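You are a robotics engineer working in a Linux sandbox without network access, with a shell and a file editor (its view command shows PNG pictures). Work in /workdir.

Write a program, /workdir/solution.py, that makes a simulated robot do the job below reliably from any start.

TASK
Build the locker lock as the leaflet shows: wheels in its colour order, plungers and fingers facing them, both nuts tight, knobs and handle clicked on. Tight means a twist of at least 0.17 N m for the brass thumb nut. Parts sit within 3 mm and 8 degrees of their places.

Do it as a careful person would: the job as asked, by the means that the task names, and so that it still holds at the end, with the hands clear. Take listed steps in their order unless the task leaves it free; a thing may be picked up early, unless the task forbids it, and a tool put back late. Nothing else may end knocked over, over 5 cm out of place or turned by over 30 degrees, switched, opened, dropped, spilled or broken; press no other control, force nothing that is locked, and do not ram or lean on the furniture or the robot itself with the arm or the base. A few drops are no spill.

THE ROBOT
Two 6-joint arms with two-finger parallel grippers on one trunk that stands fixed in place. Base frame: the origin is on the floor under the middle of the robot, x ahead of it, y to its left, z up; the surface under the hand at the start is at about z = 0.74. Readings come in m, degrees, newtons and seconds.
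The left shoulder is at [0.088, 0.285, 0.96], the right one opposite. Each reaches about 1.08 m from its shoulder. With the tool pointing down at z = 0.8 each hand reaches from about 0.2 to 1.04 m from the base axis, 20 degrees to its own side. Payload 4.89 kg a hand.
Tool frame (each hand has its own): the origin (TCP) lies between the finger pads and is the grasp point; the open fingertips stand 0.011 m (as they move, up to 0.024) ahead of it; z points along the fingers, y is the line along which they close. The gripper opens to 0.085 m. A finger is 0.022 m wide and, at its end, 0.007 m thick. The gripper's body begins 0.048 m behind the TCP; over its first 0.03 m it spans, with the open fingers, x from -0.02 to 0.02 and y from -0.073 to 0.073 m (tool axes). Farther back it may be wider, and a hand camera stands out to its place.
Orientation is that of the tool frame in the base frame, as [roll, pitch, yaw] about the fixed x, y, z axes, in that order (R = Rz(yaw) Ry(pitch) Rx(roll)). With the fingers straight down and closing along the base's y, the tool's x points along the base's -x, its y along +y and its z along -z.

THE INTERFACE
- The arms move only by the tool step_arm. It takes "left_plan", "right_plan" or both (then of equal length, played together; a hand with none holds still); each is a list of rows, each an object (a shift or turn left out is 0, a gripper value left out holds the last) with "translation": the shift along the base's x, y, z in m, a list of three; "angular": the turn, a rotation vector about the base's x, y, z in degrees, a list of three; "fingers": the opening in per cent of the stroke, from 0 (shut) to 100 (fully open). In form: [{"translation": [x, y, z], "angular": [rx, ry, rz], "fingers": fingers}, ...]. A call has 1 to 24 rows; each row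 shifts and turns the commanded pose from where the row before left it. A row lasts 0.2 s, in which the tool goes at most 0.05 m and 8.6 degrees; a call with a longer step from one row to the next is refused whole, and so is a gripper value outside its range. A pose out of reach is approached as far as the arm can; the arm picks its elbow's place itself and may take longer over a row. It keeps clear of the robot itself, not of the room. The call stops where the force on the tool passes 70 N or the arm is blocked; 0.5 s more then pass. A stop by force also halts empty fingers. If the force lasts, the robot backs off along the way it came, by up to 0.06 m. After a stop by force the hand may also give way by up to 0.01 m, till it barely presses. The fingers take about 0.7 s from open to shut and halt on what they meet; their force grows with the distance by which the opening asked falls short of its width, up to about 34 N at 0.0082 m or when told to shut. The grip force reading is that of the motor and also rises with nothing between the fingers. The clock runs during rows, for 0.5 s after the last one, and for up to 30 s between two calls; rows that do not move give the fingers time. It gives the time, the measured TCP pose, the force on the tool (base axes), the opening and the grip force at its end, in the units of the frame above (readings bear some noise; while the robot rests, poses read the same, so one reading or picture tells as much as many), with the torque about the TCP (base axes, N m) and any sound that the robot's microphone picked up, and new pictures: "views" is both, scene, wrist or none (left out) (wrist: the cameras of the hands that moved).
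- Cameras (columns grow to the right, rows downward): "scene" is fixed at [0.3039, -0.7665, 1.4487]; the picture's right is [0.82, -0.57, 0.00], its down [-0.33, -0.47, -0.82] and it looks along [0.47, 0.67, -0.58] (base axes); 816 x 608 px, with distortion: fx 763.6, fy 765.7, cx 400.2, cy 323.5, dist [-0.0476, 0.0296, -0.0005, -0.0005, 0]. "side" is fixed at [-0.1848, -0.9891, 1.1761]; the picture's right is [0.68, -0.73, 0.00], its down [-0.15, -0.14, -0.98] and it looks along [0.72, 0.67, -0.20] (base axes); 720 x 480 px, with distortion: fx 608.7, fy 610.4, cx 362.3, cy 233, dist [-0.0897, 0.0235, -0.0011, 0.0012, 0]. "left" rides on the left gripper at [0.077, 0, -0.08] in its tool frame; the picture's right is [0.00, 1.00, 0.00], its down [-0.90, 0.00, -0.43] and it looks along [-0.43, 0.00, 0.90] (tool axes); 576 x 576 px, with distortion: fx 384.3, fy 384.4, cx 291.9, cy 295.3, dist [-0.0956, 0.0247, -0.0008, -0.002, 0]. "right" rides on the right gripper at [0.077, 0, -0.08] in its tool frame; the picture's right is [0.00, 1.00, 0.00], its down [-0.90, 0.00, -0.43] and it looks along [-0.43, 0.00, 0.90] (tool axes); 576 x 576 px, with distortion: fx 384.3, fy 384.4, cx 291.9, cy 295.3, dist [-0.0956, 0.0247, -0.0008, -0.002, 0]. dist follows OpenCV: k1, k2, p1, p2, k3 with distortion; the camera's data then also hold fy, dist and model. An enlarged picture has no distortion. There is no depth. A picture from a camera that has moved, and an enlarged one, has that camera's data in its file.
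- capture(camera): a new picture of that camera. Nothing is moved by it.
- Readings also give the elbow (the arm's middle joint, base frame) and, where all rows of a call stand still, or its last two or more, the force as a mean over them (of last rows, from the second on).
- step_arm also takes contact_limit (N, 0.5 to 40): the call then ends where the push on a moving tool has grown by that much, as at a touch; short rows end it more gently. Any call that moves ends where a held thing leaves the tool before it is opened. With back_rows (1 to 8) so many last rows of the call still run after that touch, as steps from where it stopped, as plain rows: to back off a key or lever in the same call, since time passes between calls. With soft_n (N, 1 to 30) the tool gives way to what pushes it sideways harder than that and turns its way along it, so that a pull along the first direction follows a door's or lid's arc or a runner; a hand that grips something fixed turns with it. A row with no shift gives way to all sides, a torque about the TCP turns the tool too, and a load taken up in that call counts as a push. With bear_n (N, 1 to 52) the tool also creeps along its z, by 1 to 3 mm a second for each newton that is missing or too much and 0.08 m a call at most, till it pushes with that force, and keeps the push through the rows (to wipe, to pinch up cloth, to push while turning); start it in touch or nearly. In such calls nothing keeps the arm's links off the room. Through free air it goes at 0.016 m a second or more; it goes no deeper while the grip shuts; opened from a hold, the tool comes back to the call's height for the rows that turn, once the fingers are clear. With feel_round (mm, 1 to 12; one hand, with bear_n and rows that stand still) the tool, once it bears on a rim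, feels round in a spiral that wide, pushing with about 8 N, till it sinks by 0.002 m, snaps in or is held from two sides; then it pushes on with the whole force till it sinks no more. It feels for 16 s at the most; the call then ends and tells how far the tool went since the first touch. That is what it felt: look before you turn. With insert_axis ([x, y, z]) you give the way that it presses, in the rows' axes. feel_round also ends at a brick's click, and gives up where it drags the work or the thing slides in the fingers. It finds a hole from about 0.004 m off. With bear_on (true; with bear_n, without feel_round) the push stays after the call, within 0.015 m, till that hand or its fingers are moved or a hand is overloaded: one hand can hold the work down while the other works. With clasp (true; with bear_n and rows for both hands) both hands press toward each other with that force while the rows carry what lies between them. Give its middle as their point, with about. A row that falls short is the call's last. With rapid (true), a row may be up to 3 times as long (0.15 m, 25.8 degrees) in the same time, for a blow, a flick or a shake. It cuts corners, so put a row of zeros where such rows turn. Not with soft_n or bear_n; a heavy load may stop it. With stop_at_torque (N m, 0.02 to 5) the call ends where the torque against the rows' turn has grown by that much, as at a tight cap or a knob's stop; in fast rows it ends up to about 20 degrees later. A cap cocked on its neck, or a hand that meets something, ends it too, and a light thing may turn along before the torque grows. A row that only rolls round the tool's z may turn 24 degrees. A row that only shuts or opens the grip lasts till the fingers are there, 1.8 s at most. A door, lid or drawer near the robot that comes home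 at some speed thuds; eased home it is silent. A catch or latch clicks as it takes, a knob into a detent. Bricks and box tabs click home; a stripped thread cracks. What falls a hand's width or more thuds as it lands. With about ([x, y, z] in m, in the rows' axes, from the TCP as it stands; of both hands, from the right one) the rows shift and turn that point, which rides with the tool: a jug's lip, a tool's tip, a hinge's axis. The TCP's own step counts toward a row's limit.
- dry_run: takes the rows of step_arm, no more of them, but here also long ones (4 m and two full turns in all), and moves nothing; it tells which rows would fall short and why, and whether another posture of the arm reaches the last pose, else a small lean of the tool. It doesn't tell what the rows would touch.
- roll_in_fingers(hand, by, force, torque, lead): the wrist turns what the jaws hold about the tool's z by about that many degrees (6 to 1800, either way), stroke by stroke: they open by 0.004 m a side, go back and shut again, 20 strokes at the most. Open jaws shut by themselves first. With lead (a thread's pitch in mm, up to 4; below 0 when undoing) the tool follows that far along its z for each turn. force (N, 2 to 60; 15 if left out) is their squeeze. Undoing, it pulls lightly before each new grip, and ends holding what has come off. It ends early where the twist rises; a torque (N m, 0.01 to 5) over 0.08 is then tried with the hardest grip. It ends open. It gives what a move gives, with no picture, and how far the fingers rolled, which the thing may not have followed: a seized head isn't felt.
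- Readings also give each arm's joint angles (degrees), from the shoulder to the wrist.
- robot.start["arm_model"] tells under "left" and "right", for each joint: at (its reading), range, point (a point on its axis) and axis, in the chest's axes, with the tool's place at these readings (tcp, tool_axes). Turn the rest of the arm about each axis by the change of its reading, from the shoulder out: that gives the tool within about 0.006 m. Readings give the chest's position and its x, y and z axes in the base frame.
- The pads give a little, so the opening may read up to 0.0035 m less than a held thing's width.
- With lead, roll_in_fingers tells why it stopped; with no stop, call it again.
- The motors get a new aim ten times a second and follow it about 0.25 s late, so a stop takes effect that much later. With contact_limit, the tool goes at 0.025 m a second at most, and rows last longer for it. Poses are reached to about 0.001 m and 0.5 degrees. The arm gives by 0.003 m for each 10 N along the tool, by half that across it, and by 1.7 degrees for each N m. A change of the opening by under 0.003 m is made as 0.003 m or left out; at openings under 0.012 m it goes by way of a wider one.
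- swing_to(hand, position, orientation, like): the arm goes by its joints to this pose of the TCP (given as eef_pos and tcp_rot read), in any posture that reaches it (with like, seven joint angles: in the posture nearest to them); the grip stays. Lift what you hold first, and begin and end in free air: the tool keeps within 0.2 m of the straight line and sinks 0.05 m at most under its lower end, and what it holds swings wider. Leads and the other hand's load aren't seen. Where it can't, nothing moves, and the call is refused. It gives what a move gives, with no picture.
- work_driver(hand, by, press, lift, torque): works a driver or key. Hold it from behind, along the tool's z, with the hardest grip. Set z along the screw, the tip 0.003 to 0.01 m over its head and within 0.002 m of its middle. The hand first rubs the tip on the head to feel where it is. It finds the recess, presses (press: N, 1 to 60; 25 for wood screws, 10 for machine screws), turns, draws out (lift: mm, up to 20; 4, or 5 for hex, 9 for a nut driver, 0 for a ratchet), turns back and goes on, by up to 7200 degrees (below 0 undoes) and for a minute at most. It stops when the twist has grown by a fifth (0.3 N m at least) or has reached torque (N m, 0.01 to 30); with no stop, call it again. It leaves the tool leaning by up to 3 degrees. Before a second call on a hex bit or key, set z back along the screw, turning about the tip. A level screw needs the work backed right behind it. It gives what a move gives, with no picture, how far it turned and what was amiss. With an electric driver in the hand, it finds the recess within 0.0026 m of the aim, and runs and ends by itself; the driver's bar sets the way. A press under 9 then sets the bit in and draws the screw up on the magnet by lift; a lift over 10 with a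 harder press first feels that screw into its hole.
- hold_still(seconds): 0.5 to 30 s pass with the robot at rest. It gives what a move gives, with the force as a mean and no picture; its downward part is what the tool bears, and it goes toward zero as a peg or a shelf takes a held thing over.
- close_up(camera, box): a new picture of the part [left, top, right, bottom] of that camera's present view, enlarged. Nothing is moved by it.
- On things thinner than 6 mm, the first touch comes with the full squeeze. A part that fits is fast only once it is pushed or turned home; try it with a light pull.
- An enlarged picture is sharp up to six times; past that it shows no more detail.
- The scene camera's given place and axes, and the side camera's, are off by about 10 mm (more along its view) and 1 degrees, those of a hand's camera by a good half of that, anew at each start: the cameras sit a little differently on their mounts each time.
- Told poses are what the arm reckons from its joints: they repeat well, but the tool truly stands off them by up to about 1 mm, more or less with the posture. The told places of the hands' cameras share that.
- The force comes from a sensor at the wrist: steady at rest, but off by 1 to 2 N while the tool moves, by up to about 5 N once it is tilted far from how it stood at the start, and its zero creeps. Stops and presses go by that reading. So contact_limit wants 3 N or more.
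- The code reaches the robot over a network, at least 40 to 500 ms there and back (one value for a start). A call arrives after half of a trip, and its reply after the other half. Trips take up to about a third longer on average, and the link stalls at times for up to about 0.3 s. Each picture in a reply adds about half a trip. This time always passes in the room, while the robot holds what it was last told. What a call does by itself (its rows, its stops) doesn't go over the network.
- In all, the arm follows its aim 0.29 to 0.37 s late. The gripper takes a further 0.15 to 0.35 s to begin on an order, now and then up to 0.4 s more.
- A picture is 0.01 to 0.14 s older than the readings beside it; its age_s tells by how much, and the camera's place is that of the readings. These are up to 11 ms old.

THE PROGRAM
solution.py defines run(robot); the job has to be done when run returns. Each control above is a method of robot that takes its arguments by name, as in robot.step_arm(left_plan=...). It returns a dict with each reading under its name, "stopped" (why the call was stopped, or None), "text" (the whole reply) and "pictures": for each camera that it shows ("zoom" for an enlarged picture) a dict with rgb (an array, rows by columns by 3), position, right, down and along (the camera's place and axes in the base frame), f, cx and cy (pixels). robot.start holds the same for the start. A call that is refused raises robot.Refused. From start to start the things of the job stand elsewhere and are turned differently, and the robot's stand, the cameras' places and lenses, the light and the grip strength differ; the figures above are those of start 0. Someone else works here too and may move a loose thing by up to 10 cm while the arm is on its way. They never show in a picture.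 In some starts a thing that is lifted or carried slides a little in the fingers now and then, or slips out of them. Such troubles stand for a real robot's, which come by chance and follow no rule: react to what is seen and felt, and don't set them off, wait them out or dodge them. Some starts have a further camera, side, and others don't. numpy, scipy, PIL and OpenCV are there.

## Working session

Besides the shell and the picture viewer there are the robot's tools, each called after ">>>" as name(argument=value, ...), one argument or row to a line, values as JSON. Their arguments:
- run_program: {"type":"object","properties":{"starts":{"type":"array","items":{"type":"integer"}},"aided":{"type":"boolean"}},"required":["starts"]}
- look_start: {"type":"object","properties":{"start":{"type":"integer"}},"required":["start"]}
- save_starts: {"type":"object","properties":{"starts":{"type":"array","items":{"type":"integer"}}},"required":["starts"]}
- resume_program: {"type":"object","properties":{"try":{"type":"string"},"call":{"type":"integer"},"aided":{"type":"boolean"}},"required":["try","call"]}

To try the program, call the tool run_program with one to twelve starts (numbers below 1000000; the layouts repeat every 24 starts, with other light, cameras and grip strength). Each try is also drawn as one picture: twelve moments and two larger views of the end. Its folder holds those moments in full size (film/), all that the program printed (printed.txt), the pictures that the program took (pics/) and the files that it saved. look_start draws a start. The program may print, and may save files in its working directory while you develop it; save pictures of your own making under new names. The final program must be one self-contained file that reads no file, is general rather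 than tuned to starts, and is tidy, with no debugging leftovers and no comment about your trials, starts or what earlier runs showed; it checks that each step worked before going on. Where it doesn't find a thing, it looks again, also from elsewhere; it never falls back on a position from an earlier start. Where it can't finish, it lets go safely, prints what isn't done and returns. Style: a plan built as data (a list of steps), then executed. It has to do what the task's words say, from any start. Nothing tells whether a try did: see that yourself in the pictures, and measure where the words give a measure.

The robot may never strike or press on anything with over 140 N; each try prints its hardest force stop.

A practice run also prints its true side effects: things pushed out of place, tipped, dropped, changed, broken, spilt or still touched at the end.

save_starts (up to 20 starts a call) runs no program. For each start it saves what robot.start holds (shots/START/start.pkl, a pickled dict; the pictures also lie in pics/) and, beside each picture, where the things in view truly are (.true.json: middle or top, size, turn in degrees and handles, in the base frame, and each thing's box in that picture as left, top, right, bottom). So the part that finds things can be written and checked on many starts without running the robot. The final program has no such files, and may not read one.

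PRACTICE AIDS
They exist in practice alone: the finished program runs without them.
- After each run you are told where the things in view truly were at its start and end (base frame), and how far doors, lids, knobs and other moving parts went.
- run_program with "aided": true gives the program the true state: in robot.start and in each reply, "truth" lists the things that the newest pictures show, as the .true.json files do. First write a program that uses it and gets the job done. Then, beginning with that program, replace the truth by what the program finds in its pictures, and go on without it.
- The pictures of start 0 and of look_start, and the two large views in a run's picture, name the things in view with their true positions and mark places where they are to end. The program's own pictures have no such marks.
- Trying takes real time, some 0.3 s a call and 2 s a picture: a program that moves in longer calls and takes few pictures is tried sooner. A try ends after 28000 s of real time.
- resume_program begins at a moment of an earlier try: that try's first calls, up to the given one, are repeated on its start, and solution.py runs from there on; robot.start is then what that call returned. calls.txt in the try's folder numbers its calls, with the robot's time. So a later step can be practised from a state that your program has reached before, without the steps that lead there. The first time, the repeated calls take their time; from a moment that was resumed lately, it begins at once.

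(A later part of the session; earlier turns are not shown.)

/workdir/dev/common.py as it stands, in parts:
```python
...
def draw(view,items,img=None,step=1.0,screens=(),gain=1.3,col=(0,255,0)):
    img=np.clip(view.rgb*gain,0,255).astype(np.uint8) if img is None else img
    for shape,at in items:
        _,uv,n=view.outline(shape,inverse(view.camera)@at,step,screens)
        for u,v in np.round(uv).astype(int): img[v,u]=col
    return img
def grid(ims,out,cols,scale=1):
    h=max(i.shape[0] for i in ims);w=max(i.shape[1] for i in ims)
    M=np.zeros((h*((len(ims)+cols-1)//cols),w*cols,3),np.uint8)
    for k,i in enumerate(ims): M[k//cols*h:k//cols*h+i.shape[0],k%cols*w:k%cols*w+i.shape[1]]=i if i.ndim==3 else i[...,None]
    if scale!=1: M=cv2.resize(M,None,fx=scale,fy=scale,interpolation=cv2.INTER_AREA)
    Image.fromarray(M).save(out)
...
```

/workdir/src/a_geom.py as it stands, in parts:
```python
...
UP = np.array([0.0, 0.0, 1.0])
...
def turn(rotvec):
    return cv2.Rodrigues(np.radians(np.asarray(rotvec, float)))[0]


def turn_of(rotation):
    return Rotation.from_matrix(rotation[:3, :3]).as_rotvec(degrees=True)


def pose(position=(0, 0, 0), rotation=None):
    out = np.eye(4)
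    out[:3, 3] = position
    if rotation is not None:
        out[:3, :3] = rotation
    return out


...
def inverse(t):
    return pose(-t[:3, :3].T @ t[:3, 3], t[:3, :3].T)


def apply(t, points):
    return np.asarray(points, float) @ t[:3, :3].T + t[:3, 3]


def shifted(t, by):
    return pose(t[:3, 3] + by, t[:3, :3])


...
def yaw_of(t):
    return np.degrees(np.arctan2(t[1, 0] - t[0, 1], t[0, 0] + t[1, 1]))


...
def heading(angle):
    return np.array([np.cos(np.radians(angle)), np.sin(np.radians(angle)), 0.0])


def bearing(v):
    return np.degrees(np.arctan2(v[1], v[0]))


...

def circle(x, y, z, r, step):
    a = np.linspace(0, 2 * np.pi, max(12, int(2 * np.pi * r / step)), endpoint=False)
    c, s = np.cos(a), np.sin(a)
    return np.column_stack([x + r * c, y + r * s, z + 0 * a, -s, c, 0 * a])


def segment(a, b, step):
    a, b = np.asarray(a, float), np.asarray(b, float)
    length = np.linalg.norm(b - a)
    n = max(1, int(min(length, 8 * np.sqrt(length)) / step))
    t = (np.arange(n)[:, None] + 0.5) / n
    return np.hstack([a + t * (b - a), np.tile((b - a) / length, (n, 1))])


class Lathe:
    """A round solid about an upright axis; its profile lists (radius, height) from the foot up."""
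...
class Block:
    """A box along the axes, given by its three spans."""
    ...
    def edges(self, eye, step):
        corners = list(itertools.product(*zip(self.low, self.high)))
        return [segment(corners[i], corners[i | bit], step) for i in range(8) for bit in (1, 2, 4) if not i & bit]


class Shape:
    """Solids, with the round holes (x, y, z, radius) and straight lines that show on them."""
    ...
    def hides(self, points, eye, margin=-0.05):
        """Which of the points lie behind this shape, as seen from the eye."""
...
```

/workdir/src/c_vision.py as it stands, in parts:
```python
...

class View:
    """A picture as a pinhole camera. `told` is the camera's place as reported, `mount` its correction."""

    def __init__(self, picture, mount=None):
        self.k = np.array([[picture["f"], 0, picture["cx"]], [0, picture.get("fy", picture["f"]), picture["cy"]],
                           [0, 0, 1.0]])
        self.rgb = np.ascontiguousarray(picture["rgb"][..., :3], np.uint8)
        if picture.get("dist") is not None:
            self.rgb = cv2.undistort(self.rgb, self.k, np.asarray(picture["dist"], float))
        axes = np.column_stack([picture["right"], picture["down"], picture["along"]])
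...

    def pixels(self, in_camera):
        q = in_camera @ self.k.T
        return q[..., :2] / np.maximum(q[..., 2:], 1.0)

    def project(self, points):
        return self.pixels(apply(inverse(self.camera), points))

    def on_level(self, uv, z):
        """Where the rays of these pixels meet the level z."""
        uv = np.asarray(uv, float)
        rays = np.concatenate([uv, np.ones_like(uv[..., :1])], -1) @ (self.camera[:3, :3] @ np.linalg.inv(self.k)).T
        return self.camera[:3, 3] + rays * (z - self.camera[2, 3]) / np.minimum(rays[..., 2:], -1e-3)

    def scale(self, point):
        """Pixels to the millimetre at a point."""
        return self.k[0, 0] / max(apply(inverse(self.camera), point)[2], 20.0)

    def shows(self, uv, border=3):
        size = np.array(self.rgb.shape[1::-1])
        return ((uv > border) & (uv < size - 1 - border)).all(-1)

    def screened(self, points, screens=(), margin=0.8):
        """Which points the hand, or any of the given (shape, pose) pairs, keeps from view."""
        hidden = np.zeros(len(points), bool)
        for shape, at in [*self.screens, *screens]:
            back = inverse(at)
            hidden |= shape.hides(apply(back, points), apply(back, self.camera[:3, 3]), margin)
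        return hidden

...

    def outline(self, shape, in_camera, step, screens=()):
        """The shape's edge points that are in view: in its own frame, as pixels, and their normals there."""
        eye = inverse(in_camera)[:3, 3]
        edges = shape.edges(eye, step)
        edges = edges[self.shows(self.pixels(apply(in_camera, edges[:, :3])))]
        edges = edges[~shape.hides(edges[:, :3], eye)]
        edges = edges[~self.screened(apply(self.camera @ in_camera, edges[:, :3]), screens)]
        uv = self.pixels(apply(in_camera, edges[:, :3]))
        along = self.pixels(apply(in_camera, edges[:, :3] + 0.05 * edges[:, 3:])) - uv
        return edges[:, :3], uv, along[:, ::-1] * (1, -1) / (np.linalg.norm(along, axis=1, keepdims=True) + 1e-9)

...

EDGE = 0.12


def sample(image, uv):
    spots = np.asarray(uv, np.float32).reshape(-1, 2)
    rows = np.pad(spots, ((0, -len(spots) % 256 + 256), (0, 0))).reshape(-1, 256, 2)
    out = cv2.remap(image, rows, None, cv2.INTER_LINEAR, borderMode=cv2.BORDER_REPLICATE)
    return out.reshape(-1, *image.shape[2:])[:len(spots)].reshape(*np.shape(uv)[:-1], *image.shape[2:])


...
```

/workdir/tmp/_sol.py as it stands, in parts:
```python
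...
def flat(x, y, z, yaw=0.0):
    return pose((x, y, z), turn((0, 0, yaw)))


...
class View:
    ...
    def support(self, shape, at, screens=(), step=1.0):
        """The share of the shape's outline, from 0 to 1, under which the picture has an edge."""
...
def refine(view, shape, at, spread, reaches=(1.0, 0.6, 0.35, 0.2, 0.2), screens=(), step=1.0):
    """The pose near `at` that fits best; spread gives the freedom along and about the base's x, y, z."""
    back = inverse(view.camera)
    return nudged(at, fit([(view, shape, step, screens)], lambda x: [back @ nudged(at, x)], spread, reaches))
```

View /workdir/tmp/m1.png

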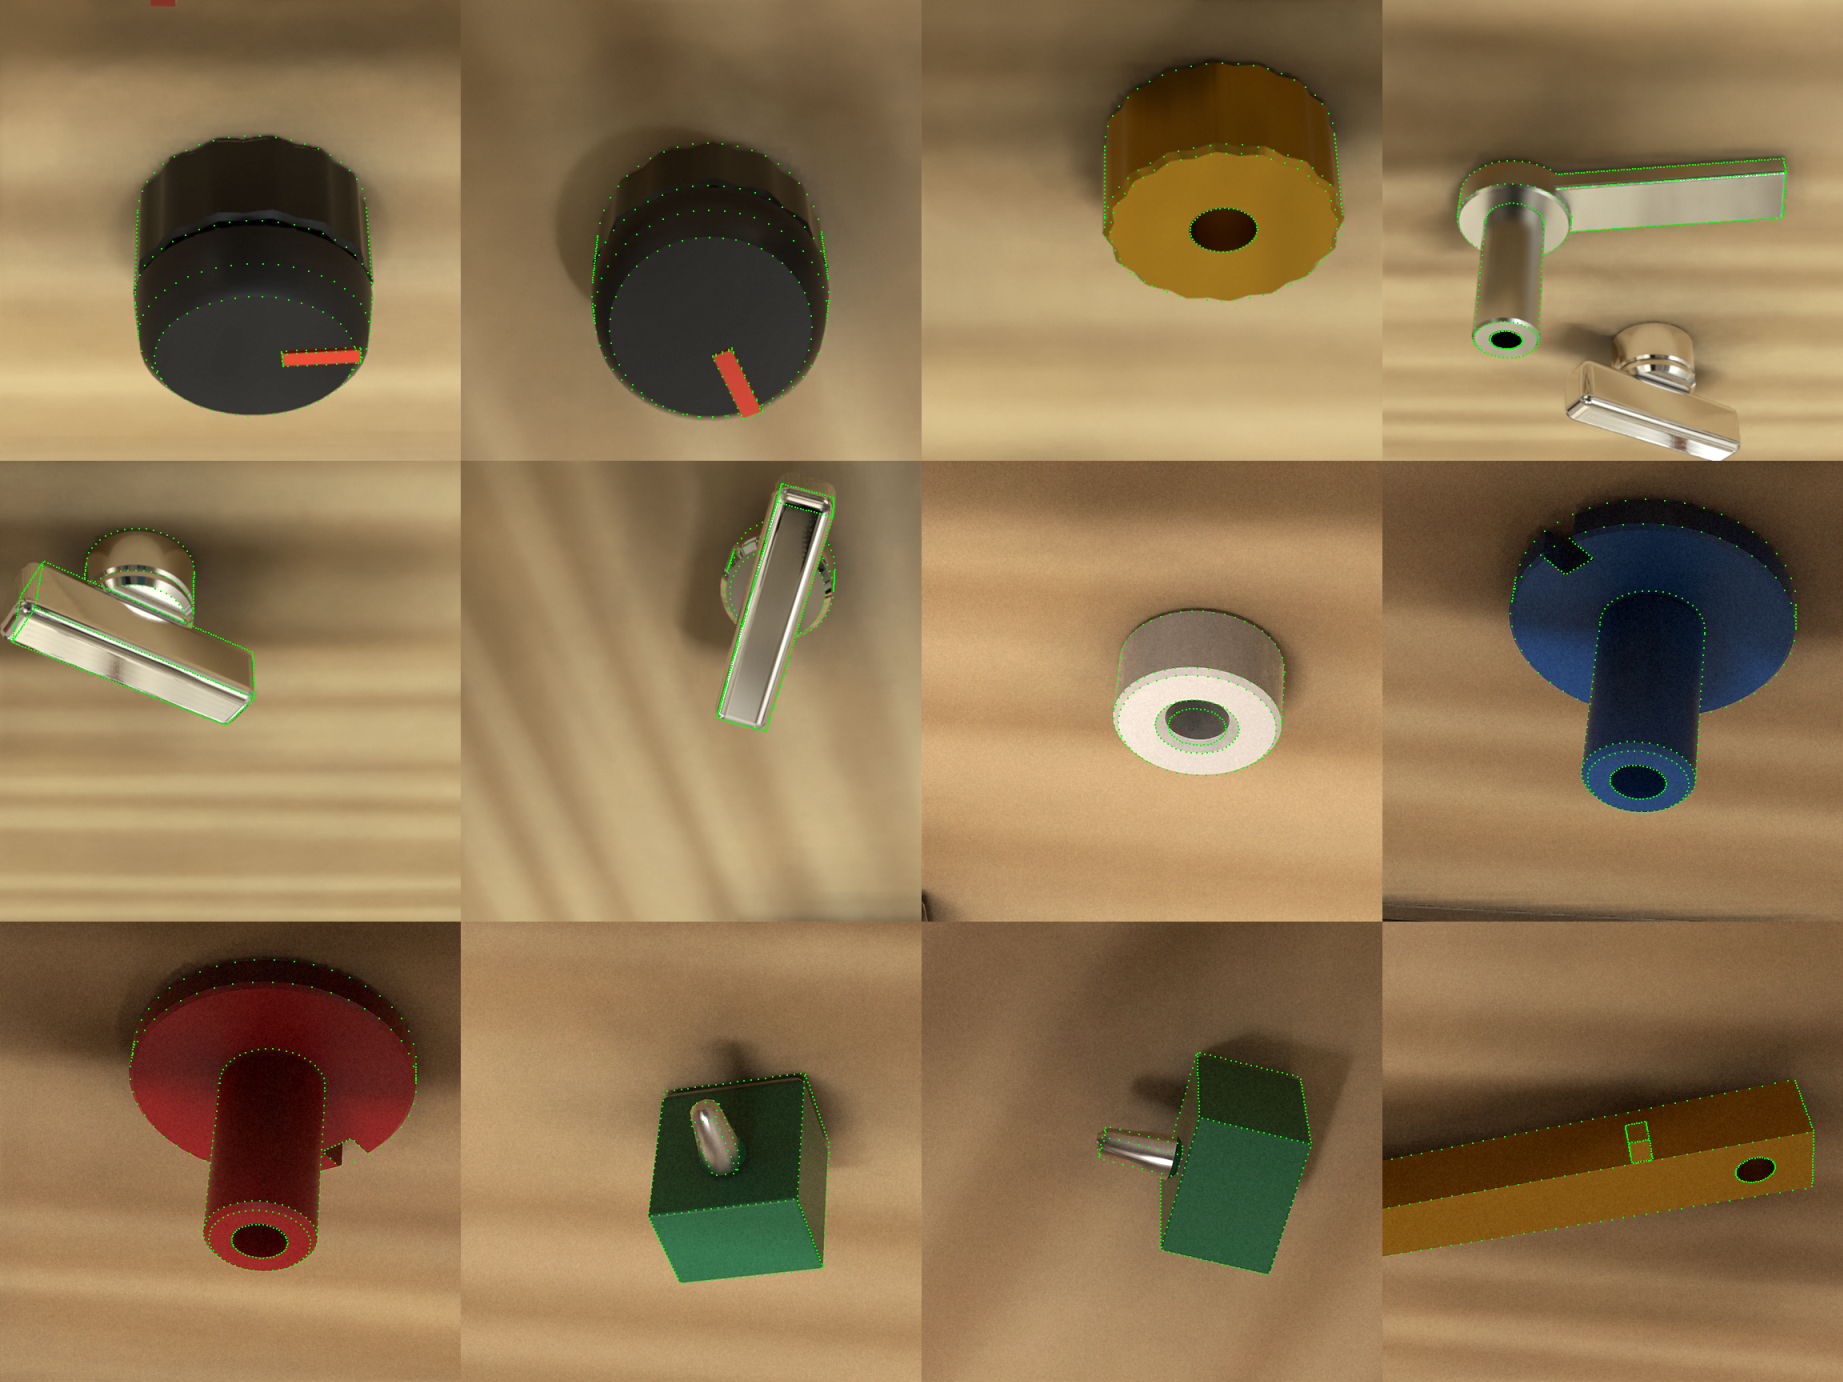

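```bash
cd /workdir
cat > src/b_parts.py <<'E'


# ---------------------------------------------------------------- the lock and its parts
# Every shape stands on z = 0 and is drawn as it sits in the lock: x along the lock, y towards the sockets.

FLOOR = 22.0
STUDS_X = (-148.0, 148.0)
WHEELS_X = (-98.0, -36.0, 26.0)
CAM_X = 92.0
SOCKETS_Y = 35.0
FENCE_Y = -34.0


def lock_base():
    def pin(x, y, top):
        return Lathe([(2.95, FLOOR), (2.95, top - 4), (1.8, top)], x, y)

    rim = (FLOOR, 28)
    solids = [Block((-174, 174), (-66, 66), (0, 18)), Block((-168, 168), (-52, 52), (18, FLOOR)),
              Block((-168, 168), (-52, -49), rim), Block((-168, CAM_X - 9), (49, 52), rim),
              Block((CAM_X + 9, 168), (49, 52), rim), *[pin(x, 0, 52) for x in (*WHEELS_X, CAM_X)]]
    for k, stud in zip((-1, 1), STUDS_X):
        solids += [Block((165 * k, 168 * k), (-52, 52), rim), Lathe([(3, FLOOR), (3, 59), (2, 60)], stud),
                   pin(WHEELS_X[1] + 82 * k, FENCE_Y, 38)]
        for x in WHEELS_X:
            solids += [Block((x + 8.7 * k, x + 11.2 * k), (SOCKETS_Y - 9.2, SOCKETS_Y + 9.2), (FLOOR, 27.7)),
                       Block((x - 8.7, x + 8.7), (SOCKETS_Y + 6.7 * k, SOCKETS_Y + 9.2 * k), (FLOOR, 27.7))]
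    return Shape(solids, [(160 * i, 60 * j, 19.4, 3.9) for i in (-1, 1) for j in (-1, 1)])


def sleeve(height):
    return Shape([Lathe([(9, 0.3), (9, height - 0.6), (8.4, height)])], [(0, 0, height, 4.55)])


BASE = lock_base()
WHEEL = Shape([Lathe([(19, 0), (19, 4.2)]), Lathe([(7, 4.2), (7, 29.2), (6.2, 30)])], [(0, 0, 30, 3.45)])
SPRING = Shape([Block((-8, 8), (-6, 6), (0, 18)), Block((-1.5, 1.5), (-15, -6), (10.3, 13.3))])
CAM = Shape([Lathe([(13, 0), (13, 7)]), Lathe([(6.8, 7), (6.8, 39)]), Block((-7.5, 7.5), (10, 61.3), (0, 4.2))],
            [(0, 0, 39, 3.35)])
FENCE = Shape([Block((-92, 92), (-8, 8), (0, 14)), *[Block((x - 2, x + 2), (8, 13.8), (9, 13.8)) for x in (-62, 0, 62)]],
              [(x, 0, 14, 3.5) for x in (-82, 82)])
COVER = Shape([Block((-163, 163), (-28, 28), (0, 6))],
              [(x, 0, 6, 3.45) for x in STUDS_X] + [(x, 0, 6, 7.5) for x in (*WHEELS_X, CAM_X)])
NUT = Shape([Lathe([(11.9, 0), (11.9, 11), (11.3, 11.6)])], [(0, 0, 11.6, 3.35)])
KNOB = Shape([Lathe([(12.8, 0), (12.8, 12), (12.25, 17), (10.5, 20)])])
HANDLE = Shape([Lathe([(11.5, 0), (11.5, 12.5), (10, 15.2)]), Block((-5.3, 5.3), (-24.3, 24.3), (15.6, 28))])
E
cat >> src/c_vision.py <<'E'


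def top_view(view, image, middle, half, cell, z):
    """The image laid on the level z round a point: columns along the base's x, rows along its y."""
    ticks = (np.arange(2 * half + 1) - half) * cell
    points = np.dstack([*np.meshgrid(middle[0] + ticks, middle[1] + ticks), np.full((len(ticks),) * 2, z)])
    uv = view.project(points)
    return sample(image, uv), uv


def search(view, shape, poses, span, cell, screens=()):
    """Slides each of the poses over the level, by up to span, and ranks them as (match, pose)."""
    middle = apply(poses[0], shape.middle)
    soft = cv2.GaussianBlur(np.log(view.rgb.astype(np.float32) + 25), (0, 0), max(0.6, 0.7 * cell * view.scale(middle)))
    outlines = []
    for at in poses:
        _, uv, normals = view.outline(shape, inverse(view.camera) @ at, 1.5 * cell, screens, whole=True)
        spots = view.on_level(uv, middle[2])
        along = view.on_level(uv + normals[:, ::-1] * (1, -1), middle[2]) - spots
        outlines.append((np.rint((spots - middle)[:, :2] / cell).astype(int), 2 * np.arctan2(along[:, 1], along[:, 0])))
    size = min(max(np.abs(spots).max(initial=1) for spots, _ in outlines), int(3 * shape.radius / cell))
    slide = int(np.ceil(span / cell))
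    level, uv = top_view(view, soft, middle, size + slide, cell, middle[2])
    gx, gy = 0.3 * cv2.Sobel(level, -1, 1, 0), 0.3 * cv2.Sobel(level, -1, 0, 1)
    xx, yy, xy = (gx * gx).sum(2), (gy * gy).sum(2), (gx * gy).sum(2)
    grain = np.dstack([yy - xx, -2 * xy]) * (view.open_at(uv) / (xx + yy + EDGE ** 2))[..., None]
    ranked = []
    for at, (spots, angles) in zip(poses, outlines):
        template = np.zeros((2 * size + 1, 2 * size + 1, 2), np.float32)
        columns, rows = (np.clip(spots, -size, size) + size).T
        np.add.at(template, (rows, columns), np.column_stack([np.cos(angles), np.sin(angles)]))
        _, match, _, spot = cv2.minMaxLoc(cv2.matchTemplate(grain.astype(np.float32), template, cv2.TM_CCORR))
        ranked.append((match / max(len(spots), 10), shifted(at, np.r_[(np.array(spot) - slide) * cell, 0])))
    return sorted(ranked, key=lambda item: -item[0])
E
python3 - <<'E'
s=open('/workdir/src/c_vision.py').read()
s=s.replace('''    def outline(self, shape, in_camera, step, screens=()):
        """The shape's edge points that are in view: in its own frame, as pixels, and their normals there."""
        eye = inverse(in_camera)[:3, 3]
        edges = shape.edges(eye, step)
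        edges = edges[self.shows(self.pixels(apply(in_camera, edges[:, :3])))]
        edges = edges[~shape.hides(edges[:, :3], eye)]
        edges = edges[~self.screened(apply(self.camera @ in_camera, edges[:, :3]), screens)]
''','''    def outline(self, shape, in_camera, step, screens=(), whole=False):
        """The shape's edge points that are in view: in its own frame, as pixels, and their normals there.

        With whole, those outside the picture or behind the hand are kept.
        """
        eye = inverse(in_camera)[:3, 3]
        edges = shape.edges(eye, step)
        if not whole:
            edges = edges[self.shows(self.pixels(apply(in_camera, edges[:, :3])))]
            screens = [*screens, (self.hand, self.tool)]
        edges = edges[~shape.hides(edges[:, :3], eye)]
        edges = edges[~self.screened(apply(self.camera @ in_camera, edges[:, :3]), screens)]
''')
s=s.replace('''    def screened(self, points, screens=(), margin=0.8):
        """Which points the hand, or any of the given (shape, pose) pairs, keeps from view."""
        hidden = np.zeros(len(points), bool)
        for shape, at in [*self.screens, *screens]:''','''    def shadow(self, things, margin):
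        """A mask of the pixels that the (shape, pose) pairs may cover, each solid taken as a box."""
        mask = np.zeros(self.rgb.shape[:2], np.uint8)
        for shape, at in things:
            for s in shape.solids:
                box = apply(inverse(self.camera) @ at, corners(s.low - margin, s.high + margin))
                if box[:, 2].min() > 5:
                    cv2.fillConvexPoly(mask, cv2.convexHull(np.clip(self.pixels(box), -2e4, 2e4).astype(np.int32)), 1)
        return mask

    def open_at(self, uv):
        """Which pixels are in the picture and clear of the hand."""
        return self.shows(uv, 6) & (sample(self.shadow([(self.hand, self.tool)], self.doubt), uv) == 0)

    def screened(self, points, screens, margin=0.8):
        """Which points any of the (shape, pose) pairs keeps from view."""
        hidden = np.zeros(len(points), bool)
        for shape, at in screens:''')
a=s.index('    """A picture as a pinhole'); b=s.index('    def pixels')
s=s[:a]+'''    """An enlarged picture of a hand camera.

    `told` is the camera's pose as reported, `camera` that with the mount's error taken out.
    """

    def __init__(self, picture, mount=None, on_tool=np.eye(4), opening=85.0):
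        self.rgb = np.ascontiguousarray(picture["rgb"][..., :3], np.uint8)
        self.k = np.array([[picture["f"], 0, picture["cx"]], [0, picture["f"], picture["cy"]], [0, 0, 1.0]])
        self.told = camera_pose(picture)
        self.camera = self.told if mount is None else self.told @ mount
        self.doubt = 7.0 if mount is None else 2.0
        self.tool = self.told @ inverse(on_tool)
        self.hand = hand_shape(opening)
        self._slopes = {}

'''+s[b:]
s=s.replace('''class View:''','''EDGE = 0.12  # the contrast, in log brightness, from which an edge counts as clear


def camera_pose(picture):
    axes = np.column_stack([picture["right"], picture["down"], picture["along"]])
    return pose(1000 * np.asarray(picture["position"]), Rotation.from_matrix(axes).as_matrix())


class View:''').replace('''EDGE = 0.12


def sample''','def sample')
open('/workdir/src/c_vision.py','w').write(s)
s=open('/workdir/src/a_geom.py').read()
s=s.replace('''        corners = list(itertools.product(*zip(self.low, self.high)))
        return [segment(corners[i], corners[i | bit], step)''','''        ends = corners(self.low, self.high)
        return [segment(ends[i], ends[i | bit], step)''').replace('''def circle(''','''def corners(low, high):
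    return np.array(list(itertools.product(*zip(low, high))))


def circle(''')
open('/workdir/src/a_geom.py','w').write(s)
E
cat >> src/b_parts.py <<'E'


# ---------------------------------------------------------------- the hand's shape, in the tool's frame

STROKE = 85.0
CAMERA_BODY = Block((55, 110), (-22, 22), (-125, -68))
WRIST_BODY = Lathe([(60, -240), (60, -100), (42, -72)])


def fingertip(opening):
    """How far the fingertips stand ahead of the TCP; they swing on links as the hand opens."""
    return np.sqrt(57.5 ** 2 - (opening / 2 - 5.5) ** 2) - 33.0


def hand_shape(opening):
    y, z = opening / 2, fingertip(opening)
    solids = [Block((-20, 20), (-73, 73), (-110, z - 60))]
    for k in (-1, 1):
        solids += [Block((-11, 11), (k * y, k * (y + 7.5)), (z - 38, z)),
                   Block((-8, 8), (k * (y + 7), k * (y + 16)), (z - 38, z - 9)),
                   Block((-19, 19), (k * y, k * (y + 38)), (z - 60, z - 38))]
    return Shape(solids)
E
cat > src/e_arm.py <<'E'


# ---------------------------------------------------------------- the arms

FULL_STRETCH = 817.0  # upper arm and forearm in line
WRIST_ASIDE = 134.0  # from the arm's plane to the wrist
WRIST_LINK = 100.0
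TOOL_LENGTH = 242.0  # from the wrist to the TCP
DOWN = np.diag([-1.0, 1.0, -1.0])


def tool_axes(yaw, lean=0.0, towards=0.0):
    """Fingers down and the camera looking along yaw, then leaned so that the fingers point towards a bearing."""
    return turn(lean * heading(towards - 90)) @ turn((0, 0, yaw)) @ DOWN


@dataclass
class Posture:
    slack: float  # what is left of the arm's stretch
    roll: float  # the last joint, counter-clockwise seen from behind the tool
    joints: np.ndarray  # the middles of the housings at the elbow and the wrist


class Arm:
    """One arm with its hand and camera."""

    def __init__(self, robot, name):
        self.robot, self.name = robot, name
        self.side = 1 if name == "left" else -1
        self.reply = robot.start
        self.shoulder = 1000 * (np.array(robot.start["arm_model"][name]["point"][0]) + robot.start["chest position"])
        self.lens = {key: value for key, value in robot.start["pictures"][name].items() if key != "rgb"}
        self.on_tool = inverse(self.tool) @ camera_pose(self.lens)
        self.mount = None
        self.wall = None
        self.rest = pose((430, 400 * self.side, 1000), DOWN)

    def reading(self, what):
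        return np.array(self.reply[f"{self.name}_{what}"], float)

    @property
    def tool(self):
        axes = Rotation.from_euler("xyz", self.reading("tcp_rot"), degrees=True).as_matrix()
        return pose(1000 * self.reading("eef_pos"), axes)

    @property
    def opening(self):
        return 1000 * float(self.reading("grip_width"))

    @property
    def force(self):
        return self.reading("ft_force")

    def posture(self, tool):
        wrist = tool[:3, 3] - TOOL_LENGTH * tool[:3, 2] - self.shoulder
        aside = np.degrees(np.arcsin(min(1.0, WRIST_ASIDE / np.hypot(*wrist[:2]))))
        ahead, across = (heading(bearing(wrist) + self.side * aside + a) for a in (0, 90))
        link = np.cross(tool[:3, 2], across)
        link /= np.linalg.norm(link)
        forearm_end = wrist - WRIST_LINK * link + self.side * WRIST_ASIDE * across
        roll = np.degrees(np.arctan2(np.cross(link, tool[:3, 0]) @ tool[:3, 2], -link @ tool[:3, 0]))
        joints = self.shoulder + np.array([0.5 * (forearm_end @ ahead) * ahead, forearm_end, wrist])
        return Posture(FULL_STRETCH - np.linalg.norm(forearm_end), roll, joints)

    def wall_room(self, tool):
        """The gap between the wall and the arm with its hand."""
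        if self.wall is None:
            return np.inf
        back = inverse(self.wall)
        hand = np.vstack([corners(s.low, s.high) for s in (CAMERA_BODY, hand_shape(STROKE))])
        return min(-apply(back, self.posture(tool).joints)[:, 1].max() - 72, -apply(back @ tool, hand)[:, 1].max())

    def reaches(self, tool, slack=3.0):
        posture = self.posture(tool)
        return (posture.slack > slack and abs(posture.roll) < 168 and self.side * tool[1, 3] > -270
                and self.wall_room(tool) > 15)

    def drawn_in(self, tool):
        """The nearest pose with these axes that is in reach and off the wall."""
        for _ in range(3):
            inward = heading(bearing(self.shoulder - tool[:3, 3]))
            tool = shifted(tool, max(0.0, 2.5 - self.posture(tool).slack) * inward)
            if self.wall_room(tool) < 14:
                tool = shifted(tool, (self.wall_room(tool) - 14) * self.wall[:3, 1])
        return tool

    def way(self, start, end, pace):
        """Poses from start to end, one for each row, turning the way that the last joint allows."""
        spin = yaw_of(end[:3, :3] @ start[:3, :3].T)
        spin += 360 * np.round((self.posture(end).roll - self.posture(start).roll - spin) / 360)
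        rest = turn_of(turn((0, 0, -spin)) @ end[:3, :3] @ start[:3, :3].T)
        shift = end[:3, 3] - start[:3, 3]
        count = int(np.ceil(max(np.linalg.norm(shift) / pace, np.linalg.norm(rest + spin * UP) / 8.0, 1e-6)))
        return [self.drawn_in(pose(start[:3, 3] + t * shift, turn(t * spin * UP) @ turn(t * rest) @ start[:3, :3]))
                for t in np.arange(1, count) / count] + [end]

    def play(self, rows, **options):
        """Runs the rows; tells whether they ran to their end."""
        for first in range(0, len(rows), 24):
            self.reply = self.robot.step_arm(**{f"{self.name}_plan": rows[first:first + 24]}, **options)
            if self.reply["stopped"]:
                return False
        return True

    def move(self, *goals, pace=46.0, opening=None, idle=1, **options):
        rows, here = [], self.tool
        for goal in goals:
            for there in self.way(here, goal, pace):
                shift, spin = there[:3, 3] - here[:3, 3], turn_of(there[:3, :3] @ here[:3, :3].T)
                count = int(max(np.linalg.norm(shift) / 49.5, np.linalg.norm(spin) / 8.5)) + 1
                rows += [{"translation": (shift / count / 1000).tolist(), "angular": (spin / count).tolist()}] * count
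                here = there
        if opening is not None:
            rows[len(rows) // 2] = dict(rows[len(rows) // 2], fingers=100 * min(opening / STROKE, 1.0))
        return self.play(rows + [{}] * idle, **options)

    def roll(self, by, **options):
        """Turns the tool about its own z, clockwise seen from behind."""
        count = int(abs(by) / 23) + 1
        return self.play([{"angular": (self.tool[:3, 2] * by / count).tolist()}] * count + [{}], **options)

    def fingers(self, opening):
        return self.play([{"fingers": 100 * float(np.clip(opening / STROKE, 0, 1))}])

    def look(self, points=None):
        """A picture that just holds the points, or the camera's whole view."""
        size = 576
        box = [0, 0, size, size]
        if points is not None:
            camera = self.tool @ self.on_tool @ (np.eye(4) if self.mount is None else self.mount)
            seen = apply(inverse(camera), points)
            rays = np.clip(seen[:, :2] / np.maximum(seen[:, 2:], 10), -1, 1)
            rays *= 1 + self.lens["dist"][0] * (rays ** 2).sum(1, keepdims=True)
            uv = np.clip(self.lens["f"] * rays + (self.lens["cx"], self.lens["cy"]), 0, size)
            half = int(np.clip(np.ptp(uv, axis=0).max() / 2, size / 12, size / 2))
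            u, v = np.clip((uv.min(0) + uv.max(0)) / 2, half, size - half).astype(int).tolist()
            box = [u - half, v - half, u + half, v + half]
        picture = self.robot.close_up(camera=self.name, box=box)["pictures"]["zoom"]
        return View(picture, self.mount, self.on_tool, self.opening)
E
cat > dev/rec.py <<'E'

# ---- dev recorder
import pickle as _pk, time as _tm, os as _os, sys as _sys
_N=[0]
_look=Arm.look
def _rec_look(self,points=None):
    v=_look(self,points)
    _os.makedirs('v',exist_ok=True); _N[0]+=1; v.number=_N[0]
    d={k:x for k,x in v.__dict__.items() if k not in('hand','rgb')}
    d['png']=cv2.imencode('.png',v.rgb,[cv2.IMWRITE_PNG_COMPRESSION,1])[1]; d['opening']=self.opening; d['arm']=self.name; d['by']=_sys._getframe(1).f_code.co_name
    _pk.dump(d,open('v/%03d.pkl'%_N[0],'wb'))
    _LOG.write('   view %d by %s\n'%(_N[0],d['by']))
    return v
Arm.look=_rec_look
_LOG=open('log.txt','w',buffering=1)
class _Rec:
    def __init__(s,r): s._r=r; s.start=r.start; s.Refused=r.Refused; s.n=0; s.t0=_tm.time()
    def __getattr__(s,name):
        f=getattr(s._r,name)
        def g(**kw):
            t=_tm.time(); r=f(**kw); s.n+=1
            hs=[h for h in('left','right') if h+'_plan' in kw or kw.get('hand')==h]
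            o={k:(len(v) if 'plan' in k else v) for k,v in kw.items()}
            _LOG.write('#%d %.0f+%.1f %s %s t=%s'%(s.n,t-s.t0,_tm.time()-t,name,o,r.get('clock')))
            for h in hs: _LOG.write(' %s %s F%s M%s w%.1f/%s'%([round(x*1000,1) for x in r[h+'_eef_pos']],r[h+'_tcp_rot'],r[h+'_ft_force'],r[h+'_moment'],1000*r[h+'_grip_width'],r[h+'_finger_force']))
            extra=[l for l in r['text'].split('\n') if not l.startswith(('left_','right_','clock','chest','left joints','right joints')) and 'times; it has' not in l]
            _LOG.write(' %s\n'%(' | '.join(extra)))
            return r
        return g
_print=print
def print(*a,**k): _print(*a,**k,file=_LOG)
np.set_printoptions(precision=2,suppress=True,linewidth=200)
_run=run
def run(robot): _run(_Rec(robot))
E
cat > dev/x1.py <<'E'

def run(robot):
    L,R=Arm(robot,'left'),Arm(robot,'right')
    def cam(a,c,R_): return pose(np.array(c)-R_@a.on_tool[:3,3],R_)
    for a,o,poses in ((R,L,[((590,-330,1100),0,0),((770,-330,1100),0,15),((770,-40,1100),0,15),((600,-20,1110),0,0)]),(L,R,[((580,350,1100),20,0),((770,340,1100),20,15),((770,110,1100),0,15),((600,110,1110),0,0)])):
        o.move(o.rest)
        for c,yaw,lean in poses:
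            a.move(cam(a,c,tool_axes(yaw,lean,0)));a.look()
        b=bearing(np.array([850,40,0])-a.shoulder)
        ax=tool_axes(b+120,14,b)
        T=pose(np.array([850,40,760])-150*ax[:,2],ax)
        a.move(T,idle=2);a.look();print(a.posture(T),a.reading('joint angles'))
        for k in range(2): a.roll(120);a.look();print(a.posture(a.tool),a.reading('joint angles'))
E
cat > dev/build.sh <<'E'
#!/bin/bash
# build.sh [extra.py ...] : dev build with recorder ; build.sh final : plain
cd /workdir
if [ "$1" = final ]; then cat src/[a-z]_*.py > solution.py; else cat src/[a-z]_*.py "$@" dev/rec.py > solution.py; fi
python3 -m py_compile solution.py && wc -l solution.py
E
chmod +x dev/build.sh; dev/build.sh dev/x1.py
```

```text
634 solution.py
```

>>> run_program(
  starts=[27,33,39,40],
  aided=true,
)

```text
start 27: the program ran to its end; ended at 41 s after 30 calls; force stops 0; side effects: none; picture: runs/006_start27/film.png
truly, at the start (base frame, m): white collar middle [0.725, -0.04, 0.744], turned -174.0 degrees; red code wheel middle [0.982, 0.466, 0.755], turned 115.0 degrees; green click spring middle [0.711, 0.261, 0.749], turned -39.0 degrees; white collar middle [0.766, 0.405, 0.744], turned -178.0 degrees; yellow code wheel middle [0.892, 0.364, 0.755], turned 39.0 degrees; green click spring middle [0.983, 0.244, 0.749], turned -45.0 degrees; white collar middle [0.948, 0.565, 0.744], turned 125.0 degrees; blue code wheel middle [0.718, 0.137, 0.755], turned -108.0 degrees; green click spring middle [0.717, 0.405, 0.749], turned -122.0 degrees; brass fence bar middle [0.65, 0.579, 0.747], turned 5.0 degrees; steel latch cam middle [0.737, 0.04, 0.76], turned 6.0 degrees; orange spacer middle [0.661, -0.063, 0.75], turned -102.0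 degrees; orange spacer middle [0.88, -0.105, 0.75], turned 7.0 degrees; teal lock cover middle [0.966, -0.096, 0.757], turned -96.0 degrees; black number knob middle [0.626, 0.098, 0.75], turned 143.0 degrees; black number knob middle [0.95, 0.181, 0.75], turned 96.0 degrees
truly, at the end (base frame, m): white collar middle [0.725, -0.04, 0.744], turned -174.0 degrees; red code wheel middle [0.982, 0.466, 0.755], turned 115.0 degrees; green click spring middle [0.711, 0.261, 0.749], turned -39.0 degrees; white collar middle [0.766, 0.405, 0.744], turned -178.0 degrees; yellow code wheel middle [0.892, 0.364, 0.755], turned 39.0 degrees; green click spring middle [0.983, 0.244, 0.749], turned -45.0 degrees; white collar middle [0.948, 0.565, 0.744], turned 125.0 degrees; blue code wheel middle [0.718, 0.137, 0.755], turned -108.0 degrees; green click spring middle [0.717, 0.405, 0.749], turned -122.0 degrees; brass fence bar middle [0.65, 0.579, 0.747], turned 5.0 degrees; steel latch cam middle [0.737, 0.04, 0.76], turned 6.0 degrees; orange spacer middle [0.661, -0.063, 0.75], turned -102.0 degrees; orange spacer middle [0.88, -0.105, 0.75], turned 7.0 degrees; teal lock cover middle [0.966, -0.096, 0.757], turned -96.0 degrees; black number knob middle [0.626, 0.098, 0.75], turned 143.0 degrees; black number knob middle [0.95, 0.181, 0.75], turned 96.0 degrees

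start 33: the program ran to its end; ended at 41 s after 30 calls; force stops 0; side effects: none; picture: runs/006_start33/film.png
truly, at the start (base frame, m): white collar middle [0.955, 0.427, 0.744], turned -77.0 degrees; red code wheel middle [0.915, 0.278, 0.755], turned -37.0 degrees; green click spring middle [1.001, 0.183, 0.749], turned -15.0 degrees; white collar middle [0.935, 0.494, 0.744], turned 113.0 degrees; yellow code wheel middle [0.653, 0.279, 0.755], turned 125.0 degrees; green click spring middle [0.731, 0.069, 0.749], turned 103.0 degrees; white collar middle [0.966, 0.119, 0.744], turned -77.0 degrees; blue code wheel middle [0.739, 0.236, 0.755], turned -138.0 degrees; green click spring middle [0.587, 0.195, 0.749], turned 21.0 degrees; brass fence bar middle [1.117, 0.313, 0.747], turned 176.0 degrees; steel latch cam middle [1.001, 0.061, 0.76], turned -109.0 degrees; orange spacer middle [0.699, -0.229, 0.75], turned 91.0 degrees; orange spacer middle [0.729, -0.451, 0.75], turned 75.0 degrees; teal lock cover middle [0.997, -0.169, 0.757], turned -84.0 degrees; black number knob middle [0.741, -0.058, 0.75], turned -62.0 degrees; black number knob middle [0.737, 0.141, 0.75], turned -139.0 degrees
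truly, at the end (base frame, m): white collar middle [0.955, 0.427, 0.744], turned -77.0 degrees; red code wheel middle [0.915, 0.278, 0.755], turned -37.0 degrees; green click spring middle [1.001, 0.183, 0.749], turned -15.0 degrees; white collar middle [0.935, 0.494, 0.744], turned 113.0 degrees; yellow code wheel middle [0.653, 0.279, 0.755], turned 125.0 degrees; green click spring middle [0.731, 0.069, 0.749], turned 103.0 degrees; white collar middle [0.966, 0.119, 0.744], turned -77.0 degrees; blue code wheel middle [0.739, 0.236, 0.755], turned -138.0 degrees; green click spring middle [0.587, 0.195, 0.749], turned 21.0 degrees; brass fence bar middle [1.117, 0.313, 0.747], turned 176.0 degrees; steel latch cam middle [1.001, 0.061, 0.76], turned -109.0 degrees; orange spacer middle [0.699, -0.229, 0.75], turned 91.0 degrees; orange spacer middle [0.729, -0.451, 0.75], turned 75.0 degrees; teal lock cover middle [0.997, -0.169, 0.757], turned -84.0 degrees; black number knob middle [0.741, -0.058, 0.75], turned -62.0 degrees; black number knob middle [0.737, 0.141, 0.75], turned -139.0 degrees

start 39: the program ran to its end; ended at 56 s after 30 calls; force stops 0; side effects: none; picture: runs/006_start39/film.png
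truly, at the start (base frame, m): white collar middle [0.988, 0.069, 0.744], turned -154.0 degrees; red code wheel middle [0.815, 0.488, 0.755], turned -105.0 degrees; green click spring middle [0.836, 0.411, 0.749], turned -41.0 degrees; white collar middle [0.808, 0.34, 0.744], turned -155.0 degrees; yellow code wheel middle [0.946, 0.311, 0.755], turned 70.0 degrees; green click spring middle [0.962, 0.227, 0.749], turned 39.0 degrees; white collar middle [0.948, 0.178, 0.744], turned -64.0 degrees; blue code wheel middle [0.66, 0.231, 0.755], turned -169.0 degrees; green click spring middle [0.827, 0.24, 0.749], turned -165.0 degrees; brass fence bar middle [1.004, 0.379, 0.747], turned -90.0 degrees; steel latch cam middle [0.754, -0.185, 0.76], turned -77.0 degrees; orange spacer middle [0.607, -0.098, 0.75], turned 0.0 degrees; orange spacer middle [0.662, -0.403, 0.75], turned 171.0 degrees; teal lock cover middle [0.981, -0.132, 0.757], turned -98.0 degrees; black number knob middle [0.89, -0.381, 0.75], turned -32.0 degrees; black number knob middle [0.828, -0.327, 0.75], turned 150.0 degrees
truly, at the end (base frame, m): white collar middle [0.988, 0.069, 0.744], turned -154.0 degrees; red code wheel middle [0.815, 0.488, 0.755], turned -105.0 degrees; green click spring middle [0.836, 0.411, 0.749], turned -41.0 degrees; white collar middle [0.808, 0.34, 0.744], turned -155.0 degrees; yellow code wheel middle [0.946, 0.311, 0.755], turned 70.0 degrees; green click spring middle [0.962, 0.227, 0.749], turned 39.0 degrees; white collar middle [0.948, 0.178, 0.744], turned -64.0 degrees; blue code wheel middle [0.66, 0.231, 0.755], turned -169.0 degrees; green click spring middle [0.827, 0.24, 0.749], turned -165.0 degrees; brass fence bar middle [1.004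, 0.379, 0.747], turned -90.0 degrees; steel latch cam middle [0.754, -0.185, 0.76], turned -77.0 degrees; orange spacer middle [0.607, -0.098, 0.75], turned 0.0 degrees; orange spacer middle [0.662, -0.403, 0.75], turned 171.0 degrees; teal lock cover middle [0.981, -0.132, 0.757], turned -98.0 degrees; black number knob middle [0.89, -0.381, 0.75], turned -32.0 degrees; black number knob middle [0.828, -0.327, 0.75], turned 150.0 degrees

start 40: the program ran to its end; ended at 44 s after 30 calls; force stops 0; side effects: none; picture: runs/006_start40/film.png
truly, at the start (base frame, m): white collar middle [1.031, 0.136, 0.744], turned 128.0 degrees; red code wheel middle [0.662, 0.211, 0.755], turned -90.0 degrees; green click spring middle [0.628, 0.126, 0.749], turned -122.0 degrees; white collar middle [0.747, -0.021, 0.744], turned 20.0 degrees; yellow code wheel middle [0.947, 0.343, 0.755], turned 78.0 degrees; green click spring middle [0.924, 0.24, 0.749], turned 11.0 degrees; white collar middle [1.028, 0.185, 0.744], turned -57.0 degrees; blue code wheel middle [1.0, 0.06, 0.755], turned -174.0 degrees; green click spring middle [0.847, 0.325, 0.749], turned -19.0 degrees; brass fence bar middle [1.057, 0.425, 0.747], turned 13.0 degrees; steel latch cam middle [0.71, 0.119, 0.76], turned 32.0 degrees; orange spacer middle [0.887, -0.202, 0.75], turned -127.0 degrees; orange spacer middle [0.799, -0.303, 0.75], turned -139.0 degrees; teal lock cover middle [0.994, -0.168, 0.757], turned -89.0 degrees; black number knob middle [0.827, -0.19, 0.75], turned 74.0 degrees; black number knob middle [0.916, -0.298, 0.75], turned 149.0 degrees
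truly, at the end (base frame, m): white collar middle [1.031, 0.136, 0.744], turned 128.0 degrees; red code wheel middle [0.662, 0.211, 0.755], turned -90.0 degrees; green click spring middle [0.628, 0.126, 0.749], turned -122.0 degrees; white collar middle [0.747, -0.021, 0.744], turned 20.0 degrees; yellow code wheel middle [0.947, 0.343, 0.755], turned 78.0 degrees; green click spring middle [0.924, 0.24, 0.749], turned 11.0 degrees; white collar middle [1.028, 0.185, 0.744], turned -57.0 degrees; blue code wheel middle [1.0, 0.06, 0.755], turned -174.0 degrees; green click spring middle [0.847, 0.325, 0.749], turned -19.0 degrees; brass fence bar middle [1.057, 0.425, 0.747], turned 13.0 degrees; steel latch cam middle [0.71, 0.119, 0.76], turned 32.0 degrees; orange spacer middle [0.887, -0.202, 0.75], turned -127.0 degrees; orange spacer middle [0.799, -0.303, 0.75], turned -139.0 degrees; teal lock cover middle [0.994, -0.168, 0.757], turned -89.0 degrees; black number knob middle [0.827, -0.19, 0.75], turned 74.0 degrees; black number knob middle [0.916, -0.298, 0.75], turned 149.0 degrees
```

```bash
cd /workdir; ls -la --time-style=full-iso runs/*/log.txt; cut -c1-260 runs/*start27/log.txt | tail -22
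```

```text
-rw-r--r-- 1 agent agent 4927 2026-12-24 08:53:36.017391092 +0000 runs/006_start27/log.txt
-rw-r--r-- 1 agent agent 4938 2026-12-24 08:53:38.271938698 +0000 runs/006_start33/log.txt
-rw-r--r-- 1 agent agent 4927 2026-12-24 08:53:51.625091132 +0000 runs/006_start39/log.txt
-rw-r--r-- 1 agent agent 4926 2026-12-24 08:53:35.130377025 +0000 runs/006_start40/log.txt
   view 10 by run
#23 50+1.6 step_arm {'left_plan': 6} t=32.7 [676.6, 110.2, 1029.8] [-179.9, 0.4, 179.8] F[-0.6, -0.2, 0.3] M[0.05, -0.09, 0.01] w85.1/0.1 
#24 52+1.4 close_up {'camera': 'left', 'box': [0, 0, 576, 576]} t=None 
   view 11 by run
#25 53+2.9 step_arm {'left_plan': 14} t=36.4 [817.3, 56.3, 905.3] [-167.8, -7.4, -86.5] F[0.0, 0.3, -0.7] M[-0.06, -0.01, 0.0] w85.1/0.1 
#26 56+2.3 close_up {'camera': 'left', 'box': [0, 0, 576, 576]} t=None 
   view 12 by run
Posture(slack=np.float64(125.8324457142952), roll=np.float64(110.41908758045426), joints=array([[ 383.83,  328.31,  959.8 ],
       [ 707.65,  236.52, 1116.5 ],
       [ 764.54,   81.12, 1140.36]])) [ 15.7  46.    0.   64.8 124.8  87.2 110.2]
#27 58+2.0 step_arm {'left_plan': 7} t=38.8 [817.4, 56.3, 904.8] [-179.8, 14.3, 154.3] F[-0.3, 0.7, -0.2] M[-0.11, -0.05, 0.0] w85.1/0.1 
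#28 60+1.7 close_up {'camera': 'left', 'box': [0, 0, 576, 576]} t=None 
   view 13 by run
Posture(slack=np.float64(127.4309384734778), roll=np.float64(-9.6930730895269), joints=array([[ 383.4 ,  329.17,  959.8 ],
       [ 706.79,  238.24, 1115.01],
       [ 763.91,   82.98, 1139.3 ]])) [ 15.7  46.    0.   64.9 125.   87.4  -9.7]
#29 62+2.1 step_arm {'left_plan': 7} t=41.0 [817.6, 56.7, 904.8] [167.7, -6.6, 34.8] F[0.4, -0.1, -0.9] M[-0.01, 0.03, 0.0] w85.1/0.0 
#30 64+1.6 close_up {'camera': 'left', 'box': [0, 0, 576, 576]} t=None 
   view 14 by run
Posture(slack=np.float64(125.84106118421732), roll=np.float64(-129.94798331726625), joints=array([[ 384.19,  329.42,  959.8 ],
       [ 708.37,  238.75, 1116.07],
       [ 765.86,   83.52, 1139.68]])) [  15.6   46.2    0.    64.5  124.3   87.1 -129.9]
```

```bash
cd /workdir; cat >> dev/common.py <<'E'
def rv(run,n):
    f=glob.glob('/workdir/runs/%s/v/%03d.pkl'%(run if '_' in run else run.replace('/','_start'),n))[0]
    d=pickle.load(open(f,'rb')); v=View.__new__(View); v.__dict__.update(d)
    v.rgb=cv2.imdecode(d['png'],1); v.hand=hand_shape(d['opening']); v._slopes={}
    return v
def truth(s):
    return json.load(open('/workdir/shots/%d/pics/000_scene.true.json'%(s%24)))['things']
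E
cat > dev/d1.py <<'E'
from common import *
import time
ims=[]
for s in (27,33,39,40):
    for n in (2,3,8,9):
        v=rv('006/%d'%s,n); im=v.rgb.copy()
        m=v.shadow([(v.hand,v.tool)],2.0); im[cv2.Canny(m*255,10,20)>0]=(255,0,0)
        if n==3:
            t=time.time();v4=rv('006/%d'%s,4)
            r=search(v4,BASE,[flat(850,30,740,y) for y in np.arange(-120,-59,2.)],200,4.0)
            print(s,'base',time.time()-t,[(round(m,2),T[:2,3],round(yaw_of(T))) for m,T in r[:2]],r[8][0])
            B=refine(v4,BASE,r[0][1],[9,9,9,1,1,5],(4,3,2,1.5,1),step=2);print(B[:3,3],yaw_of(B),v4.support(BASE,B),time.time()-t)
            r=search(v,COVER,[flat(950,-150,754,y) for y in np.arange(-120,-59,2.)],200,3.0)
            print(s,'cover',[(round(m,2),T[:2,3],round(yaw_of(T))) for m,T in r[:2]],r[8][0])
            draw(v,[(BASE,B),(COVER,r[0][1])],im,step=2)
        ims.append(im)
grid(ims,'/workdir/tmp/m1.png',4,.8)
E
cd dev; python3 d1.py
```

```text
27 base 0.4316897392272949 [(0.3, array([850., 118.]), -90), (0.29, array([846., 118.]), -88)] 0.21762244586064924
[843.87 117.74 747.82] -90.28237343787187 0.7052953464580722 0.5908267498016357
27 cover [(0.74, array([ 965., -105.]), -96), (0.67, array([ 965., -105.]), -94)] 0.34547054644712466
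33 base 0.39710497856140137 [(0.35, array([846.,  34.]), -88), (0.34, array([850.,  34.]), -90)] 0.2295206682714402
[849.86  34.02 737.31] -89.62914977852463 0.8546139724698709 0.5347506999969482
33 cover [(0.89, array([ 998., -165.]), -84), (0.69, array([ 998., -165.]), -82)] 0.35782438455168736
39 base 0.40335607528686523 [(0.34, array([850.,  30.]), -90), (0.33, array([846.,  30.]), -88)] 0.2377367847532941
[849.21  28.79 739.78] -90.09608493959836 0.876841738416872 0.5457348823547363
39 cover [(0.87, array([ 980., -132.]), -98), (0.71, array([ 980., -132.]), -100)] 0.3563939517306298
40 base 0.40232324600219727 [(0.36, array([846.,  30.]), -90), (0.35, array([846.,  30.]), -88)] 0.2510588362410262
[848.44  31.12 736.55] -89.73583005864809 0.8498433627844519 0.5440292358398438
40 cover [(0.78, array([ 992., -165.]), -90), (0.77, array([ 995., -168.]), -88)] 0.317820204901941
```

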